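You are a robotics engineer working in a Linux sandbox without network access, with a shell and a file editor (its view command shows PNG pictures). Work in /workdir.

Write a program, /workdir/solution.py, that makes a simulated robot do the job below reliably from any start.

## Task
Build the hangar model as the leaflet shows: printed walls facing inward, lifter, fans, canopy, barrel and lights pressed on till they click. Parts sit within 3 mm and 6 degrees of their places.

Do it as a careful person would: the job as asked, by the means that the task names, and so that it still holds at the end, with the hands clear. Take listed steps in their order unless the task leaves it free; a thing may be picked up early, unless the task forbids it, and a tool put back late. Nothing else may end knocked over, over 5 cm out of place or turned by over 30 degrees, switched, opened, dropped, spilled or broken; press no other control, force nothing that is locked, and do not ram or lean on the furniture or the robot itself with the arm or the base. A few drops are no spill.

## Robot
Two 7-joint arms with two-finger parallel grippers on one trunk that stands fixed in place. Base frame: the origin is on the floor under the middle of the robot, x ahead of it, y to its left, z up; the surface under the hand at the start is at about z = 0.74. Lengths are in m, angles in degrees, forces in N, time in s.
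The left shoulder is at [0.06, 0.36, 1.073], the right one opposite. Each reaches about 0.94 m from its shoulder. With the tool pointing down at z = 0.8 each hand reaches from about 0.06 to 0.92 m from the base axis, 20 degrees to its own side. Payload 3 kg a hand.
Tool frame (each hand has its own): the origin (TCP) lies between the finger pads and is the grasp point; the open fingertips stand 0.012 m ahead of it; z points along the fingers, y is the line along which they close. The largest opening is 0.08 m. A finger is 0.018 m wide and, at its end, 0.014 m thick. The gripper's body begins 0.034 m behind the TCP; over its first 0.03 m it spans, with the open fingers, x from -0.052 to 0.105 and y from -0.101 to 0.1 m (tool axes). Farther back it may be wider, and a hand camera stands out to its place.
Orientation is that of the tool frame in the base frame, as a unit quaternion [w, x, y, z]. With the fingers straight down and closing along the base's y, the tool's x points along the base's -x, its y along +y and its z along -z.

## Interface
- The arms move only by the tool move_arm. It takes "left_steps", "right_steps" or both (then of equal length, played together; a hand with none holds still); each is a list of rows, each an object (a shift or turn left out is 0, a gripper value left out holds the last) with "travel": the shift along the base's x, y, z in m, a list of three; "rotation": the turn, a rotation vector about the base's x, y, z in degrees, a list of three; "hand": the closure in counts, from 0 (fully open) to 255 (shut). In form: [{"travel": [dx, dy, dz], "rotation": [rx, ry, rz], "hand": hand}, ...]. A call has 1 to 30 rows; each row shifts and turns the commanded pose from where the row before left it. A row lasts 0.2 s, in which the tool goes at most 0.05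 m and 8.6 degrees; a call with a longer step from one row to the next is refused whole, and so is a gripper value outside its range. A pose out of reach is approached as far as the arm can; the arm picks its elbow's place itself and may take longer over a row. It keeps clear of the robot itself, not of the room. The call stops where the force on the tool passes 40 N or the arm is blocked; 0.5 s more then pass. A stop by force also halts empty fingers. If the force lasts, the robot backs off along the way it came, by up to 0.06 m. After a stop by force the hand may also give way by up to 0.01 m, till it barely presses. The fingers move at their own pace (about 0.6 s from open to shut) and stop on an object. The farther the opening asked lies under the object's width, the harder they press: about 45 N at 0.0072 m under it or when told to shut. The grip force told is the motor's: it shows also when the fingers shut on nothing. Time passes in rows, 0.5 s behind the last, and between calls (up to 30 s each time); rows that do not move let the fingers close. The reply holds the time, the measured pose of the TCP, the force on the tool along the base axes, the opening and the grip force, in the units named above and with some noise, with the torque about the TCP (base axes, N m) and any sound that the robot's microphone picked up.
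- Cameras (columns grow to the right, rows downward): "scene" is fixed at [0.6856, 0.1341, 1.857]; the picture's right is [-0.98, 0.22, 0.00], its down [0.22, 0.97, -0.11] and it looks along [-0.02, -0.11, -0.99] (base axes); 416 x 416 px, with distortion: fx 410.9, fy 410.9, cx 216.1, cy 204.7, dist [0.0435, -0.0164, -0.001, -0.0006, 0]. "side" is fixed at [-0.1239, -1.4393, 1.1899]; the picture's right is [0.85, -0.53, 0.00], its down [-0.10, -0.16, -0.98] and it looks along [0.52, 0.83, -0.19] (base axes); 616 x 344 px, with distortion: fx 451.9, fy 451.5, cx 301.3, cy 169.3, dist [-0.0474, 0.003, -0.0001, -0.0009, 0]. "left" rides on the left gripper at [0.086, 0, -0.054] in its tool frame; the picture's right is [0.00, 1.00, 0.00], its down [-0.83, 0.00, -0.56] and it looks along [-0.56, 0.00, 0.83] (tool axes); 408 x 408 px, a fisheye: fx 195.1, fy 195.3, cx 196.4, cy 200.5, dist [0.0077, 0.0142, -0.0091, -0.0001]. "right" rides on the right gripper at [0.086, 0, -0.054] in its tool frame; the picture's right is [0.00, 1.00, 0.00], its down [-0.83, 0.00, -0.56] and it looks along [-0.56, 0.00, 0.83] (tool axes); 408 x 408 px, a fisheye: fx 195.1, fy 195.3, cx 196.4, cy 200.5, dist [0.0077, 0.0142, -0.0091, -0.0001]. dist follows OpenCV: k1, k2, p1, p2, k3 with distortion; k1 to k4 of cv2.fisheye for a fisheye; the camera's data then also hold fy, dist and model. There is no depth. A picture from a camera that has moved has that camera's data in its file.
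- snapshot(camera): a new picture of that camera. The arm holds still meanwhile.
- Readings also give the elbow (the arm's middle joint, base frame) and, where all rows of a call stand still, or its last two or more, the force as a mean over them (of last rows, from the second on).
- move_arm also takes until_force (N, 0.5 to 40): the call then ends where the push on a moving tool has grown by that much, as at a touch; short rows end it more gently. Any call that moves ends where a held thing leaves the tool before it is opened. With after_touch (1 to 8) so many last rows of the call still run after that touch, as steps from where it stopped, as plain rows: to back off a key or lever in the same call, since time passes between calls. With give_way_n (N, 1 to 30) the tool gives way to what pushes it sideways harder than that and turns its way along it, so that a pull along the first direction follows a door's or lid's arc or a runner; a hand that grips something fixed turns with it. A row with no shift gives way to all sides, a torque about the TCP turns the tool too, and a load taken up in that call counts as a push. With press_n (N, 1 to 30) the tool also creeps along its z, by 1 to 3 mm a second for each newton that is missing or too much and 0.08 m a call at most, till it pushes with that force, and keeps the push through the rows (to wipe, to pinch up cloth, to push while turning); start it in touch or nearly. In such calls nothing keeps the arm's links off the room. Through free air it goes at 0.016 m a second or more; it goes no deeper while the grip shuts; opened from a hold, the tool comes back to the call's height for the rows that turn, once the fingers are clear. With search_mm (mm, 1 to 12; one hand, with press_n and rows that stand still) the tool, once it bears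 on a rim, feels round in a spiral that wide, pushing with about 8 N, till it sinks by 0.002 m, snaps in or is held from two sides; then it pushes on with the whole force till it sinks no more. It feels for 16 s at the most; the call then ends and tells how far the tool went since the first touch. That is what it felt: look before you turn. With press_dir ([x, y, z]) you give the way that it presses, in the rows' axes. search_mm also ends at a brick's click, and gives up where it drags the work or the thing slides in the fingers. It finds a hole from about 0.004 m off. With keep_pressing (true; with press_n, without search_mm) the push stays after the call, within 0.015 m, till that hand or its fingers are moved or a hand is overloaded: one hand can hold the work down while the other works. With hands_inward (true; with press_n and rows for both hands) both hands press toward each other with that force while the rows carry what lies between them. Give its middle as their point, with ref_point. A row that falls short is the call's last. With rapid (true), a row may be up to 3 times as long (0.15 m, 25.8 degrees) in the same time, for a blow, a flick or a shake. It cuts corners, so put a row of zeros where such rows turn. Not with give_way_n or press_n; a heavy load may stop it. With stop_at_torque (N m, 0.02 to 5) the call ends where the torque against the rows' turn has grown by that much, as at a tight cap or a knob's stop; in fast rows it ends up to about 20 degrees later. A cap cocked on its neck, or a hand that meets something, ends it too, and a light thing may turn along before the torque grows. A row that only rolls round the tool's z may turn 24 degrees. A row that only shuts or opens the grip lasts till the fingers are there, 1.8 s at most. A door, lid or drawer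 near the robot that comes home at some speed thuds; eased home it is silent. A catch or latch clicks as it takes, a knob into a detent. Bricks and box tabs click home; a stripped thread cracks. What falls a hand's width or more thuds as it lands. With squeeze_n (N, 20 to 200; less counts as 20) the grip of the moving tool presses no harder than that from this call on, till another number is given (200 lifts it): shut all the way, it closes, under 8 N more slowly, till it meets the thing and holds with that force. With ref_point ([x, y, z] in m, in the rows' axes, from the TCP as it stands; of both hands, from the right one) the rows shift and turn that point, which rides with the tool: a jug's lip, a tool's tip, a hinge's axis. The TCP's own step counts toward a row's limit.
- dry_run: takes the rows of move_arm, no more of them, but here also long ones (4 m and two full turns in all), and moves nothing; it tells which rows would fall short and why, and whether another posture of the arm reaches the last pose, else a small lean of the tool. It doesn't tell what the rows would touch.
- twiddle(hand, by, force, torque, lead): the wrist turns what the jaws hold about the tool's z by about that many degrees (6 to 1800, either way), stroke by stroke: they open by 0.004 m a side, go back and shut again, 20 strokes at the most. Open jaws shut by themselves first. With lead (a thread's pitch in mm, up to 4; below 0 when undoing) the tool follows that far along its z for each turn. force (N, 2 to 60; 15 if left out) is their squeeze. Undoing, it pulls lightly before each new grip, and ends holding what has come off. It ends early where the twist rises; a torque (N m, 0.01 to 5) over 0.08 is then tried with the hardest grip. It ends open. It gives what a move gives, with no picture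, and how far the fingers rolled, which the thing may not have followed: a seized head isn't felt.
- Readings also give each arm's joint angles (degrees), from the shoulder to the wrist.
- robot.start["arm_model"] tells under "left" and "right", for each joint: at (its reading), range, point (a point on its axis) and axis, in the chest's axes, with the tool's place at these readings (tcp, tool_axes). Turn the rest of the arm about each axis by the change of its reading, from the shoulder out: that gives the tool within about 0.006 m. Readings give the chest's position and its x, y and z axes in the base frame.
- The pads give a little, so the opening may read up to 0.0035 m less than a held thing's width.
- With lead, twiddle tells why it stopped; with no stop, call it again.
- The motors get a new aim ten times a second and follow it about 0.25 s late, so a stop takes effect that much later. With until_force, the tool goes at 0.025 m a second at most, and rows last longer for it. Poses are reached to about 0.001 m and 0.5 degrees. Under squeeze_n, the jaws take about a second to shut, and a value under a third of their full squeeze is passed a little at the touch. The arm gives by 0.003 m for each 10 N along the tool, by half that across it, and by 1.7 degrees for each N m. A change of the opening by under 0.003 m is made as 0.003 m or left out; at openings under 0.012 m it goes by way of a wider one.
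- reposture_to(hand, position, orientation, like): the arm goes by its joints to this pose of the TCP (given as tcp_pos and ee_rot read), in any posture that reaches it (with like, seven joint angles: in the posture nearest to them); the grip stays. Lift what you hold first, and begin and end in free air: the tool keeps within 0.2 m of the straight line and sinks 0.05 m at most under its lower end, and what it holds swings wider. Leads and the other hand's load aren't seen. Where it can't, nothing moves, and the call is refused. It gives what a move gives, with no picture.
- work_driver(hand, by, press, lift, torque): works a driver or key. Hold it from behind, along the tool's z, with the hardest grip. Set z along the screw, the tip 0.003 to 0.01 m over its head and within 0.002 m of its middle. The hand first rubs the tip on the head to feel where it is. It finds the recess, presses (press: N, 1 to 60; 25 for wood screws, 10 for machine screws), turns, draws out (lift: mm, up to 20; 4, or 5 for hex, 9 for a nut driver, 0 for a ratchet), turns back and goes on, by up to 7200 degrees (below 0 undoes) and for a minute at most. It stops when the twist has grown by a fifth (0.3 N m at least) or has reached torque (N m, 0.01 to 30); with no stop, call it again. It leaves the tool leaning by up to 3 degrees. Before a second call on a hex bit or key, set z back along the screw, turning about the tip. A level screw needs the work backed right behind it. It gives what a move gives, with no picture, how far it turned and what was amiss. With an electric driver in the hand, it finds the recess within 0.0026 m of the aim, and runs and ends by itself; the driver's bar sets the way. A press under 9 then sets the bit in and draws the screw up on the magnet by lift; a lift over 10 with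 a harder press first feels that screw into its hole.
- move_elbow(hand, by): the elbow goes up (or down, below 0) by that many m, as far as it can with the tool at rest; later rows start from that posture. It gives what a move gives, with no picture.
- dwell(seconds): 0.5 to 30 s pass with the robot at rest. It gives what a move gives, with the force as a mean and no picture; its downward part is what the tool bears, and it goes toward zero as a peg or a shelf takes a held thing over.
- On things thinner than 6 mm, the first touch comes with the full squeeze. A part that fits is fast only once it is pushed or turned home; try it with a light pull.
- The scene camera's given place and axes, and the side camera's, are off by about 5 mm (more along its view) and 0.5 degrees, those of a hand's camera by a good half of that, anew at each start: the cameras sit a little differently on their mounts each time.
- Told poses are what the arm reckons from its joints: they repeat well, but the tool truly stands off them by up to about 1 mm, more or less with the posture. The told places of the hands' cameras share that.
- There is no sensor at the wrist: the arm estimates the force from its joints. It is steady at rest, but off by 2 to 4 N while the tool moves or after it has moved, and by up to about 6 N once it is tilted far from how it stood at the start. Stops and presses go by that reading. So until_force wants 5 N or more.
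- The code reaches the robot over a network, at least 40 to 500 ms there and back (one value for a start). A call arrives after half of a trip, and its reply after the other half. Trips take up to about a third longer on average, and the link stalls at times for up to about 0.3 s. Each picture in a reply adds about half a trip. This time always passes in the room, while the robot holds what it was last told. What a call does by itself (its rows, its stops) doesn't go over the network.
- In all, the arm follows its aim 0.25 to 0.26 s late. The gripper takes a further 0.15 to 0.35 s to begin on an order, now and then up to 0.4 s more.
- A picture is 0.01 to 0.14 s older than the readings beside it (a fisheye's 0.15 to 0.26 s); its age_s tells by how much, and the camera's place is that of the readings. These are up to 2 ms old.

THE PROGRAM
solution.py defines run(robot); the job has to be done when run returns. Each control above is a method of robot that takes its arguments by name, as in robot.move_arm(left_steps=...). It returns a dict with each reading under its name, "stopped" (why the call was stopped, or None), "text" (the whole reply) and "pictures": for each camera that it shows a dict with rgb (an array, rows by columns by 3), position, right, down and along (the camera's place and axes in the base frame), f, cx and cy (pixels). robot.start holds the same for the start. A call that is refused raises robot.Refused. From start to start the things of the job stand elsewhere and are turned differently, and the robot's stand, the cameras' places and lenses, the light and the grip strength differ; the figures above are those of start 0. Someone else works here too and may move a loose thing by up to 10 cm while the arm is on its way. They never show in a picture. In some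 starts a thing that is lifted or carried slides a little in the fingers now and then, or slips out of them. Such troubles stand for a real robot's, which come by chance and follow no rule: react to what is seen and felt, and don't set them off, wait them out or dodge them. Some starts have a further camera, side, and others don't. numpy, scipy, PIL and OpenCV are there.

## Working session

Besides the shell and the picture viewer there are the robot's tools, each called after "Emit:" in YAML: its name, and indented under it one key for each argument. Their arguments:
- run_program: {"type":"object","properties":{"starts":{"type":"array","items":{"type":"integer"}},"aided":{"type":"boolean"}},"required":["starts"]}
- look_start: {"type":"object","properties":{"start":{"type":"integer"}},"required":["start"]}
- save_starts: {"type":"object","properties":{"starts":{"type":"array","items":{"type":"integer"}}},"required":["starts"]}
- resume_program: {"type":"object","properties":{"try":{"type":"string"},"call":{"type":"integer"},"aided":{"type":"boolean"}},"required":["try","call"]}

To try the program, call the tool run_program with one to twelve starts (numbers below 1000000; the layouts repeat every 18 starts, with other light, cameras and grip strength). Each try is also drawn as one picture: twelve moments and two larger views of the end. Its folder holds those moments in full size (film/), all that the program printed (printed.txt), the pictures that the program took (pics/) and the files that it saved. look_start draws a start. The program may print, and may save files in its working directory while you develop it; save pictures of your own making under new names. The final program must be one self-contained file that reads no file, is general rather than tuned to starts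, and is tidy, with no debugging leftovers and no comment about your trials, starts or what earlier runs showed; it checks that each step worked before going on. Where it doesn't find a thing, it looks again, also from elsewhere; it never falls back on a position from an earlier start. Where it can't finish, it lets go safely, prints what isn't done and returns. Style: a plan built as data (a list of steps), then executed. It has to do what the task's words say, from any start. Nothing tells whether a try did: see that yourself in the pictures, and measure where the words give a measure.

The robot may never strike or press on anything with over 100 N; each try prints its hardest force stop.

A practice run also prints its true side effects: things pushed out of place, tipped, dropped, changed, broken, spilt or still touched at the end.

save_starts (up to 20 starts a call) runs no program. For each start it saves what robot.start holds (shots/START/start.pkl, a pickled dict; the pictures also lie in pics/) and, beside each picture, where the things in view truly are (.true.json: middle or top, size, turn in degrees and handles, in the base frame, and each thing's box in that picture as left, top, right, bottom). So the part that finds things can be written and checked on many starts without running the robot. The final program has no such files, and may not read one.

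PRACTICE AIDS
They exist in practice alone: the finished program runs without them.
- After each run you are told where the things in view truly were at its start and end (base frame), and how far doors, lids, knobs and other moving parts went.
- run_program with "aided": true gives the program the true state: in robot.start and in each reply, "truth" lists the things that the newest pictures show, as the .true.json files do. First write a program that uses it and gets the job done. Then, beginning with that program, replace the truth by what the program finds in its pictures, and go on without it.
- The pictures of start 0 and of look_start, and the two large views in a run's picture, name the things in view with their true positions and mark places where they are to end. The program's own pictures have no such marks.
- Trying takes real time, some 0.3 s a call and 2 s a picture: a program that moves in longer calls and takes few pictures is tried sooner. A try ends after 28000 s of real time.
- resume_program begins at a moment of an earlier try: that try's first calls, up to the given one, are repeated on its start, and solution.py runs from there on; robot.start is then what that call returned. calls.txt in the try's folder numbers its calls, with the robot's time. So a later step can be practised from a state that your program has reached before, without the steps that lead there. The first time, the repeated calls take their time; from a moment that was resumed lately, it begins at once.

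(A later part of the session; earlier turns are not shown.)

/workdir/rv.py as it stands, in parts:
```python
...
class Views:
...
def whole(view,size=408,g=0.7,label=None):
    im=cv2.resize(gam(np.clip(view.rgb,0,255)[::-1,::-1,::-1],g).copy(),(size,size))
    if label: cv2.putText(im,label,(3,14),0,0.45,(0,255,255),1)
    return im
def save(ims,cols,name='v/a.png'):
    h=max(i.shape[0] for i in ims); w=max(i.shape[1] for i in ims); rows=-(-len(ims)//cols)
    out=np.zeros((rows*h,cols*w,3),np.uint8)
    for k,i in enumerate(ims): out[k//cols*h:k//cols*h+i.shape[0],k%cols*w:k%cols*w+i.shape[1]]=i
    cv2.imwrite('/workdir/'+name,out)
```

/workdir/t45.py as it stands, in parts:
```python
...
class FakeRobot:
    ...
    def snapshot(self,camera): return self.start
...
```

Emit:
run_program:
  starts: [77,61,63,65,66,70,71]
  aided: true

```text
start 77: the program ran to its end; ended at 1578 s after 767 calls; force stops 0; side effects: none; picture: runs/025_start77/film.png
truly, at the start (base frame, m): grooved pillar middle [0.546, 0.313, 0.751], turned 25.0 degrees; grooved pillar middle [0.639, 0.001, 0.785], turned 54.0 degrees; grooved pillar middle [0.706, 0.194, 0.785], turned -117.0 degrees; grooved pillar middle [0.616, 0.386, 0.785], turned 98.0 degrees; door wall panel middle [0.746, 0.285, 0.79], turned -90.0 degrees; pipe wall panel middle [0.798, 0.285, 0.79], turned -90.0 degrees; window wall panel middle [0.85, 0.285, 0.79], turned -90.0 degrees; corner rail middle [0.836, -0.265, 0.755], turned -90.0 degrees; warning light middle [0.64, -0.088, 0.76], turned -137.0 degrees; warning light middle [0.653, -0.35, 0.76], turned -90.0 degrees; lifter hull middle [0.626, -0.247, 0.763], turned 17.0 degrees; cockpit canopy middle [0.679, -0.385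, 0.757], turned 162.0 degrees; fuel barrel middle [0.803, -0.34, 0.765], turned -90.0 degrees; lift fan middle [0.718, -0.29, 0.756], turned -90.0 degrees; lift fan middle [0.71, -0.211, 0.756], turned -75.0 degrees; hangar base middle [0.763, 0.01, 0.802], turned -90.0 degrees
truly, at the end (base frame, m): grooved pillar middle [0.781, -0.088, 0.801], turned -180.0 degrees; grooved pillar middle [0.686, 0.101, 0.801], turned 88.0 degrees; grooved pillar middle [0.781, 0.007, 0.801], turned -1.0 degrees; grooved pillar middle [0.78, 0.101, 0.801], turned 90.0 degrees; door wall panel middle [0.781, -0.04, 0.8], turned -90.0 degrees; pipe wall panel middle [0.733, 0.101, 0.8], turned 1.0 degrees; window wall panel middle [0.78, 0.054, 0.8], turned -90.0 degrees; corner rail middle [0.733, 0.006, 0.841], turned -90.0 degrees; warning light middle [0.685, 0.101, 0.856], turned -117.0 degrees; warning light middle [0.781, -0.088, 0.856], turned -50.0 degrees; lifter hull middle [0.697, -0.021, 0.779], turned -90.0 degrees; cockpit canopy middle [0.697, -0.026, 0.793], turned -90.0 degrees; fuel barrel middle [0.741, 0.056, 0.781], turned -98.0 degrees; lift fan middle [0.738, -0.004, 0.778], turned 83.0 degrees; lift fan middle [0.656, -0.004, 0.777], turned -80.0 degrees
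#67 trouble: the barrel isn't where it was
#625 trouble: the right arm: stopped in row 6 (right hand): the held thing left the tool; the commanded pose is now the measured one
The hangar is built.
calls 767 views 204 clock 1577.9 real 2198 cpu 228

start 61: the program ran to its end; ended at 1259 s after 604 calls; force stops 0; side effects: none; picture: runs/025_start61/film.png
truly, at the start (base frame, m): grooved pillar middle [0.523, 0.389, 0.785], turned -32.0 degrees; grooved pillar middle [0.542, 0.075, 0.785], turned 38.0 degrees; grooved pillar middle [0.605, 0.389, 0.785], turned 34.0 degrees; grooved pillar middle [0.532, 0.23, 0.785], turned 14.0 degrees; door wall panel middle [0.646, 0.285, 0.79], turned -90.0 degrees; pipe wall panel middle [0.698, 0.285, 0.79], turned -90.0 degrees; window wall panel middle [0.75, 0.285, 0.79], turned -90.0 degrees; corner rail middle [0.736, -0.265, 0.755], turned -90.0 degrees; warning light middle [0.653, -0.162, 0.76], turned 177.0 degrees; warning light middle [0.611, -0.221, 0.76], turned 158.0 degrees; lifter hull middle [0.52, -0.205, 0.763], turned 159.0 degrees; cockpit canopy middle [0.703, -0.26, 0.757], turned -90.0 degrees; fuel barrel middle [0.571, -0.476, 0.751], turned -96.0 degrees; lift fan middle [0.61, -0.166, 0.756], turned 155.0 degrees; lift fan middle [0.825, -0.269, 0.746], turned 115.0 degrees; slotted wall holder middle [0.698, 0.285, 0.76], turned -90.0 degrees
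truly, at the end (base frame, m): grooved pillar middle [0.723, -0.084, 0.801], turned -90.0 degrees; grooved pillar middle [0.723, 0.01, 0.801], turned -1.0 degrees; grooved pillar middle [0.628, 0.105, 0.801], turned 0.0 degrees; grooved pillar middle [0.723, 0.105, 0.801], turned 0.0 degrees; door wall panel middle [0.722, -0.037, 0.8], turned -90.0 degrees; pipe wall panel middle [0.676, 0.105, 0.8], turned 0.0 degrees; window wall panel middle [0.723, 0.058, 0.8], turned -90.0 degrees; corner rail middle [0.675, 0.011, 0.841], turned -90.0 degrees; warning light middle [0.628, 0.106, 0.856], turned -155.0 degrees; warning light middle [0.723, -0.084, 0.856], turned 171.0 degrees; lifter hull middle [0.639, -0.017, 0.779], turned -90.0 degrees; cockpit canopy middle [0.639, -0.021, 0.793], turned -90.0 degrees; fuel barrel middle [0.683, 0.061, 0.781], turned 4.0 degrees; lift fan middle [0.68, 0.001, 0.778], turned -40.0 degrees; lift fan middle [0.598, 0.001, 0.778], turned 90.0 degrees; slotted wall holder middle [0.698, 0.285, 0.76], turned -90.0 degrees
The hangar is built.
calls 604 views 159 clock 1258.8 real 1754 cpu 202

start 63: the program ran to its end; ended at 1501 s after 653 calls; force stops 1, the hardest at 43 N; side effects: none; picture: runs/025_start63/film.png
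truly, at the start (base frame, m): grooved pillar middle [0.603, 0.256, 0.785], turned -88.0 degrees; grooved pillar middle [0.686, 0.409, 0.785], turned -93.0 degrees; grooved pillar middle [0.579, 0.123, 0.785], turned -161.0 degrees; grooved pillar middle [0.593, 0.212, 0.785], turned -24.0 degrees; door wall panel middle [0.696, 0.335, 0.79], turned -90.0 degrees; pipe wall panel middle [0.748, 0.335, 0.79], turned -90.0 degrees; window wall panel middle [0.8, 0.335, 0.79], turned -90.0 degrees; corner rail middle [0.867, -0.352, 0.751], turned 41.0 degrees; warning light middle [0.601, -0.334, 0.76], turned -60.0 degrees; warning light middle [0.648, -0.321, 0.76], turned 17.0 degrees; lifter hull middle [0.635, -0.219, 0.763], turned 151.0 degrees; cockpit canopy middle [0.83, -0.202, 0.757], turned -131.0 degrees; fuel barrel middle [0.713, -0.452, 0.751], turned -93.0 degrees; lift fan middle [0.586, -0.026, 0.756], turned -41.0 degrees; lift fan middle [0.615, -0.093, 0.756], turned -2.0 degrees; slotted wall holder middle [0.748, 0.335, 0.76], turned -90.0 degrees
truly, at the end (base frame, m): grooved pillar middle [0.773, 0.154, 0.801], turned -1.0 degrees; grooved pillar middle [0.772, -0.035, 0.801], turned 180.0 degrees; grooved pillar middle [0.678, 0.155, 0.801], turned 180.0 degrees; grooved pillar middle [0.772, 0.059, 0.801], turned -1.0 degrees; door wall panel middle [0.772, 0.013, 0.8], turned -90.0 degrees; pipe wall panel middle [0.725, 0.154, 0.8], turned 0.0 degrees; window wall panel middle [0.772, 0.107, 0.8], turned -90.0 degrees; corner rail middle [0.725, 0.06, 0.841], turned -90.0 degrees; warning light middle [0.678, 0.155, 0.856], turned -24.0 degrees; warning light middle [0.772, -0.035, 0.856], turned 49.0 degrees; lifter hull middle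 [0.689, 0.033, 0.779], turned -90.0 degrees; cockpit canopy middle [0.689, 0.028, 0.793], turned -90.0 degrees; fuel barrel middle [0.733, 0.11, 0.781], turned -169.0 degrees; lift fan middle [0.73, 0.05, 0.778], turned 170.0 degrees; lift fan middle [0.648, 0.05, 0.778], turned -17.0 degrees; slotted wall holder middle [0.747, 0.336, 0.76], turned -90.0 degrees
The hangar is built.
calls 653 views 174 clock 1500.5 real 1925 cpu 198

start 65: the program ran to its end; ended at 1456 s after 705 calls; force stops 0; side effects: none; picture: runs/025_start65/film.png
truly, at the start (base frame, m): grooved pillar middle [0.862, 0.193, 0.751], turned 169.0 degrees; grooved pillar middle [0.527, 0.115, 0.785], turned -6.0 degrees; grooved pillar middle [0.621, 0.343, 0.785], turned 178.0 degrees; grooved pillar middle [0.528, 0.013, 0.785], turned -99.0 degrees; door wall panel middle [0.646, 0.235, 0.79], turned -90.0 degrees; pipe wall panel middle [0.698, 0.235, 0.79], turned -90.0 degrees; window wall panel middle [0.75, 0.235, 0.79], turned -90.0 degrees; corner rail middle [0.761, -0.493, 0.75], turned -45.0 degrees; warning light middle [0.561, -0.206, 0.76], turned -70.0 degrees; warning light middle [0.631, -0.296, 0.76], turned -95.0 degrees; lifter hull middle [0.506, -0.104, 0.762], turned 14.0 degrees; cockpit canopy middle [0.614, -0.252, 0.757], turned 72.0 degrees; fuel barrel middle [0.636, -0.204, 0.761], turned 63.0 degrees; lift fan middle [0.782, -0.34, 0.756], turned -77.0 degrees; lift fan middle [0.583, -0.435, 0.756], turned 60.0 degrees; hangar base middle [0.663, -0.04, 0.802], turned -90.0 degrees
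truly, at the end (base frame, m): grooved pillar middle [0.723, -0.135, 0.801], turned -90.0 degrees; grooved pillar middle [0.723, -0.04, 0.801], turned -90.0 degrees; grooved pillar middle [0.628, 0.055, 0.801], turned 178.0 degrees; grooved pillar middle [0.723, 0.055, 0.801], turned -89.0 degrees; door wall panel middle [0.723, -0.088, 0.8], turned -90.0 degrees; pipe wall panel middle [0.676, 0.055, 0.8], turned 0.0 degrees; window wall panel middle [0.723, 0.007, 0.8], turned -90.0 degrees; corner rail middle [0.676, -0.04, 0.841], turned -90.0 degrees; warning light middle [0.628, 0.055, 0.856], turned -61.0 degrees; warning light middle [0.723, -0.135, 0.856], turned -73.0 degrees; lifter hull middle [0.639, -0.067, 0.779], turned -90.0 degrees; cockpit canopy middle [0.639, -0.071, 0.793], turned -90.0 degrees; fuel barrel middle [0.683, 0.01, 0.781], turned -54.0 degrees; lift fan middle [0.598, -0.049, 0.778], turned -68.0 degrees; lift fan middle [0.68, -0.049, 0.778], turned -115.0 degrees; slotted wall holder middle [0.698, 0.235, 0.76], turned -90.0 degrees
#123 trouble: the barrel isn't where it was
The hangar is built.
calls 705 views 190 clock 1456.3 real 1959 cpu 266

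start 66: the program ran to its end; ended at 1528 s after 668 calls; force stops 1, the hardest at 40 N; side effects: none; picture: runs/025_start66/film.png
truly, at the start (base frame, m): grooved pillar middle [0.528, 0.022, 0.785], turned -38.0 degrees; grooved pillar middle [0.682, 0.299, 0.785], turned 76.0 degrees; grooved pillar middle [0.54, -0.112, 0.785], turned 171.0 degrees; grooved pillar middle [0.562, 0.362, 0.751], turned 19.0 degrees; door wall panel middle [0.646, 0.185, 0.79], turned -90.0 degrees; pipe wall panel middle [0.698, 0.185, 0.79], turned -90.0 degrees; window wall panel middle [0.75, 0.185, 0.79], turned -90.0 degrees; corner rail middle [0.736, -0.365, 0.755], turned -90.0 degrees; warning light middle [0.502, -0.086, 0.75], turned 41.0 degrees; warning light middle [0.662, -0.541, 0.748], turned -73.0 degrees; lifter hull middle [0.578, -0.302, 0.763], turned -90.0 degrees; cockpit canopy middle [0.549, -0.223, 0.757], turned -36.0 degrees; fuel barrel middle [0.748, -0.528, 0.751], turned -94.0 degrees; lift fan middle [0.589, -0.366, 0.756], turned 77.0 degrees; lift fan middle [0.591, -0.486, 0.756], turned 131.0 degrees; slotted wall holder middle [0.698, 0.185, 0.76], turned -90.0 degrees
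truly, at the end (base frame, m): grooved pillar middle [0.629, 0.005, 0.801], turned -1.0 degrees; grooved pillar middle [0.723, 0.005, 0.801], turned 89.0 degrees; grooved pillar middle [0.723, -0.09, 0.801], turned 180.0 degrees; grooved pillar middle [0.723, -0.185, 0.801], turned -180.0 degrees; door wall panel middle [0.723, -0.138, 0.8], turned -90.0 degrees; pipe wall panel middle [0.676, 0.005, 0.8], turned 0.0 degrees; window wall panel middle [0.723, -0.043, 0.8], turned -90.0 degrees; corner rail middle [0.676, -0.09, 0.841], turned -90.0 degrees; warning light middle [0.723, -0.185, 0.856], turned -42.0 degrees; warning light middle [0.628, 0.005, 0.856], turned -62.0 degrees; lifter hull middle [0.639, -0.117, 0.779], turned -90.0 degrees; cockpit canopy middle [0.639, -0.122, 0.793], turned -90.0 degrees; fuel barrel middle [0.683, -0.04, 0.781], turned 153.0 degrees; lift fan middle [0.598, -0.1, 0.778], turned 94.0 degrees; lift fan middle [0.68, -0.1, 0.778], turned -31.0 degrees
The hangar is built.
calls 668 views 177 clock 1527.6 real 2086 cpu 246

start 70: the program ran to its end; ended at 1744 s after 696 calls; force stops 0; side effects: none; picture: runs/025_start70/film.png
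truly, at the start (base frame, m): grooved pillar middle [0.684, 0.376, 0.785], turned 162.0 degrees; grooved pillar middle [0.582, 0.23, 0.785], turned -168.0 degrees; grooved pillar middle [0.643, 0.16, 0.785], turned 158.0 degrees; grooved pillar middle [0.477, 0.233, 0.751], turned -92.0 degrees; door wall panel middle [0.646, 0.285, 0.79], turned -90.0 degrees; pipe wall panel middle [0.698, 0.285, 0.79], turned -90.0 degrees; window wall panel middle [0.75, 0.285, 0.79], turned -90.0 degrees; corner rail middle [0.736, -0.265, 0.755], turned -90.0 degrees; warning light middle [0.65, -0.194, 0.76], turned 158.0 degrees; warning light middle [0.534, -0.116, 0.76], turned 108.0 degrees; lifter hull middle [0.534, -0.207, 0.763], turned -80.0 degrees; cockpit canopy middle [0.551, -0.007, 0.757], turned -65.0 degrees; fuel barrel middle [0.728, -0.501, 0.751], turned -92.0 degrees; lift fan middle [0.634, -0.332, 0.756], turned 36.0 degrees; lift fan middle [0.573, -0.356, 0.756], turned 50.0 degrees; slotted wall holder middle [0.698, 0.285, 0.76], turned -90.0 degrees
truly, at the end (base frame, m): grooved pillar middle [0.629, 0.105, 0.801], turned 179.0 degrees; grooved pillar middle [0.723, 0.105, 0.801], turned 179.0 degrees; grooved pillar middle [0.723, 0.011, 0.801], turned -90.0 degrees; grooved pillar middle [0.723, -0.084, 0.801], turned 91.0 degrees; door wall panel middle [0.723, -0.036, 0.8], turned -90.0 degrees; pipe wall panel middle [0.676, 0.105, 0.8], turned 0.0 degrees; window wall panel middle [0.723, 0.058, 0.8], turned -90.0 degrees; corner rail middle [0.675, 0.01, 0.841], turned -90.0 degrees; warning light middle [0.723, -0.085, 0.856], turned 174.0 degrees; warning light middle [0.628, 0.105, 0.856], turned 107.0 degrees; lifter hull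 middle [0.639, -0.017, 0.779], turned -90.0 degrees; cockpit canopy middle [0.639, -0.022, 0.793], turned -90.0 degrees; fuel barrel middle [0.683, 0.06, 0.781], turned 161.0 degrees; lift fan middle [0.68, 0.0, 0.778], turned -117.0 degrees; lift fan middle [0.598, 0.0, 0.778], turned 68.0 degrees; slotted wall holder middle [0.698, 0.285, 0.76], turned -90.0 degrees
#224 trouble: the right arm: stopped in row 9 (right hand): the held thing left the tool; the commanded pose is now the measured one
The hangar is built.
calls 696 views 193 clock 1743.5 real 2160 cpu 244

start 71: the program ran to its end; ended at 1498 s after 657 calls; force stops 0; side effects: none; picture: runs/025_start71/film.png
truly, at the start (base frame, m): grooved pillar middle [0.59, 0.407, 0.785], turned -115.0 degrees; grooved pillar middle [0.641, 0.388, 0.785], turned -101.0 degrees; grooved pillar middle [0.619, 0.164, 0.785], turned -150.0 degrees; grooved pillar middle [0.803, 0.288, 0.785], turned -20.0 degrees; door wall panel middle [0.646, 0.285, 0.79], turned -90.0 degrees; pipe wall panel middle [0.698, 0.285, 0.79], turned -90.0 degrees; window wall panel middle [0.75, 0.285, 0.79], turned -90.0 degrees; corner rail middle [0.736, -0.265, 0.755], turned -90.0 degrees; warning light middle [0.638, -0.358, 0.76], turned 147.0 degrees; warning light middle [0.587, -0.356, 0.76], turned -146.0 degrees; lifter hull middle [0.578, -0.202, 0.763], turned -90.0 degrees; cockpit canopy middle [0.702, -0.417, 0.75], turned -22.0 degrees; fuel barrel middle [0.564, -0.422, 0.751], turned -115.0 degrees; lift fan middle [0.575, -0.142, 0.756], turned 82.0 degrees; lift fan middle [0.53, -0.043, 0.756], turned 153.0 degrees; slotted wall holder middle [0.698, 0.285, 0.76], turned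 -90.0 degrees
truly, at the end (base frame, m): grooved pillar middle [0.723, 0.105, 0.801], turned -87.0 degrees; grooved pillar middle [0.629, 0.105, 0.801], turned -89.0 degrees; grooved pillar middle [0.723, -0.085, 0.801], turned -90.0 degrees; grooved pillar middle [0.723, 0.01, 0.801], turned 0.0 degrees; door wall panel middle [0.723, -0.038, 0.8], turned -90.0 degrees; pipe wall panel middle [0.676, 0.105, 0.8], turned -1.0 degrees; window wall panel middle [0.723, 0.057, 0.8], turned -90.0 degrees; corner rail middle [0.675, 0.01, 0.841], turned -90.0 degrees; warning light middle [0.723, -0.085, 0.856], turned 172.0 degrees; warning light middle [0.628, 0.105, 0.856], turned -108.0 degrees; lifter hull middle [0.639, -0.017, 0.779], turned -90.0 degrees; cockpit canopy middle [0.639, -0.021, 0.793], turned -90.0 degrees; fuel barrel middle [0.683, 0.06, 0.781], turned -124.0 degrees; lift fan middle [0.598, 0.0, 0.778], turned 78.0 degrees; lift fan middle [0.68, 0.0, 0.778], turned -59.0 degrees; slotted wall holder middle [0.698, 0.285, 0.76], turned -90.0 degrees
The hangar is built.
calls 657 views 180 clock 1497.7 real 1999 cpu 251
```

```bash
cd /workdir; cp -r src src_025; cat > t53.py <<'EOF'
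exec(open('rv.py').read())
ims=[]
for r,c in (('022_start64',518),('018_start24',715)):
    V=Views(r)
    ks=[k for k in range(len(V)) if V.raw[k]['call']>c][1:4]
    ims+=[whole(V[k],label='v%d'%k) for k in ks]
    print(ks,[t for t in V.raw[ks[0]]['truth'] if 'pipe' in str(t)][:1])
save(ims,3)
EOF
python3 t53.py
```

```text
[137, 138, 139] [{'name': 'pipe wall panel', 'centre': [0.703, 0.109, 0.763], 'size': [0.081, 0.003, 0.068], 'yaw': -32.0, 'tilt': 79, 'foot_top_z': [0.75, 0.776]}]
[204, 205, 206] [{'name': 'pipe wall panel', 'centre': [0.718, 0.193, 0.764], 'size': [0.081, 0.003, 0.068], 'yaw': -24.0, 'tilt': 76, 'foot_top_z': [0.75, 0.779]}]
```

View /workdir/v/a.png

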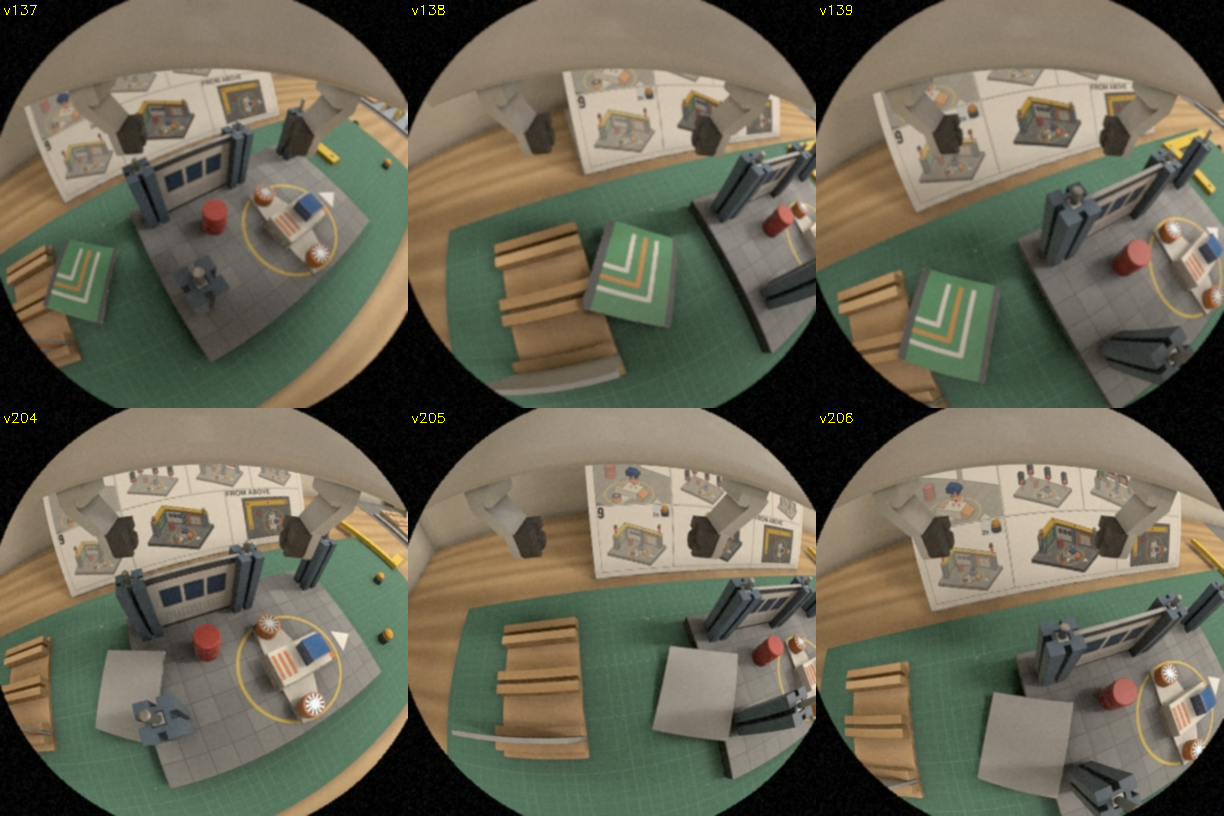

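```bash
cd /workdir
cat > solution.py <<'EOF'
import numpy as np
from scipy.spatial.transform import Rotation as R
np.set_printoptions(precision=1, suppress=True)
def run(robot):
    S = dict(r=robot.start)
    def mv(rows, **k):
        r = S["r"] = robot.move_arm(left_steps=rows, **k)
        print(len(rows), np.array(r["left_tcp_pos"])*1000, r["left_ft_force"], r["left_opening"], r.get("heard") or "", (r["stopped"] or "")[:40])
    def to(p, rot=(0,0,0), n=20, **k):
        d = (np.array(p) - S["r"]["left_tcp_pos"]) / n
        mv([{"travel": d.tolist(), "rotation": (np.array(rot)/n).tolist()}] * n, **k)
    def wall():
        t = [t for t in robot.snapshot(camera="left")["truth"] if "pipe" in t["name"]]
        print({k: t[0][k] for k in ("centre", "yaw", "tilt", "foot_top_z")} if t else None); return t[0] if t else None
    z = lambda d, n: [{"travel": [0, 0, d/1000]}] * n
    to((0.698, 0.100, 0.88), (0, 0, -90))
    to((0.698, 0.100, 0.80), n=8)
    mv(z(-1.5, 25), until_force=6)
    wall()
    mv(z(0, 3) + [{"travel": [-0.0045, -0.0012, 0]}] * 25, press_n=5, press_dir=[0, 0, -1])
    mv(z(10, 8)); w = wall()
EOF
```

```text
(no output)
```

Emit:
resume_program:
  try: "022_start64"
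  call: 520
  aided: true

```text
start 64: the program ran to its end; ended at 1126 s after 7 calls; force stops 1, the hardest at 40 N; side effects: none; picture: runs/026_start64/film.png
truly, at the start (base frame, m): grooved pillar middle [0.588, 0.287, 0.785], turned -63.0 degrees; grooved pillar middle [0.544, -0.007, 0.785], turned -31.0 degrees; grooved pillar middle [0.53, 0.191, 0.785], turned -84.0 degrees; grooved pillar middle [0.54, -0.056, 0.785], turned -85.0 degrees; door wall panel middle [0.646, 0.185, 0.79], turned -90.0 degrees; pipe wall panel middle [0.698, 0.185, 0.79], turned -90.0 degrees; window wall panel middle [0.75, 0.185, 0.79], turned -90.0 degrees; corner rail middle [0.736, -0.365, 0.755], turned -90.0 degrees; warning light middle [0.735, -0.501, 0.748], turned -7.0 degrees; warning light middle [0.611, -0.395, 0.76], turned 171.0 degrees; lifter hull middle [0.573, -0.292, 0.763], turned -100.0 degrees; cockpit canopy middle [0.625, -0.507, 0.753], turned -90.0 degrees; fuel barrel middle [0.862, -0.44, 0.751], turned -54.0 degrees; lift fan middle [0.548, -0.196, 0.756], turned 44.0 degrees; lift fan middle [0.618, -0.45, 0.756], turned -90.0 degrees; slotted wall holder middle [0.698, 0.185, 0.76], turned -90.0 degrees
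truly, at the end (base frame, m): grooved pillar middle [0.723, 0.006, 0.801], turned -90.0 degrees; grooved pillar middle [0.628, 0.005, 0.801], turned -91.0 degrees; grooved pillar middle [0.723, -0.185, 0.801], turned 180.0 degrees; grooved pillar middle [0.723, -0.089, 0.801], turned -87.0 degrees; door wall panel middle [0.615, 0.188, 0.79], turned -80.0 degrees; pipe wall panel middle [0.685, 0.109, 0.752], turned -10.0 degrees; window wall panel middle [0.723, -0.041, 0.8], turned -90.0 degrees; corner rail middle [0.736, -0.365, 0.755], turned -90.0 degrees; warning light middle [0.735, -0.501, 0.748], turned -7.0 degrees; warning light middle [0.611, -0.395, 0.76], turned 171.0 degrees; lifter hull middle [0.639, -0.117, 0.779], turned -90.0 degrees; cockpit canopy middle [0.639, -0.121, 0.793], turned -90.0 degrees; fuel barrel middle [0.683, -0.04, 0.781], turned 11.0 degrees; lift fan middle [0.598, -0.099, 0.778], turned 24.0 degrees; lift fan middle [0.68, -0.099, 0.778], turned 102.0 degrees; slotted wall holder middle [0.668, 0.194, 0.76], turned -80.0 degrees
20 [698.3  99.8 878.6] [-1.4, 1.0, 2.0] 0.0  
8 [697.8 100.2 800.8] [-1.7, 0.3, 2.8] 0.0  
25 [698.1 100.1 777.2] [0.4, 0.2, 3.8] 0.0  stopped in row 19 (left hand): the force
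{'centre': [0.704, 0.109, 0.763], 'yaw': -32.0, 'tilt': 79, 'foot_top_z': [0.75, 0.776]}
28 [587.2  70.8 762.1] [5.3, 3.1, 4.6] 0.0  
8 [585.3  69.9 840.7] [0.9, -1.0, 0.3] 0.0  
{'centre': [0.685, 0.109, 0.752], 'yaw': -10.0, 'tilt': 90, 'foot_top_z': [0.75, 0.753]}
```

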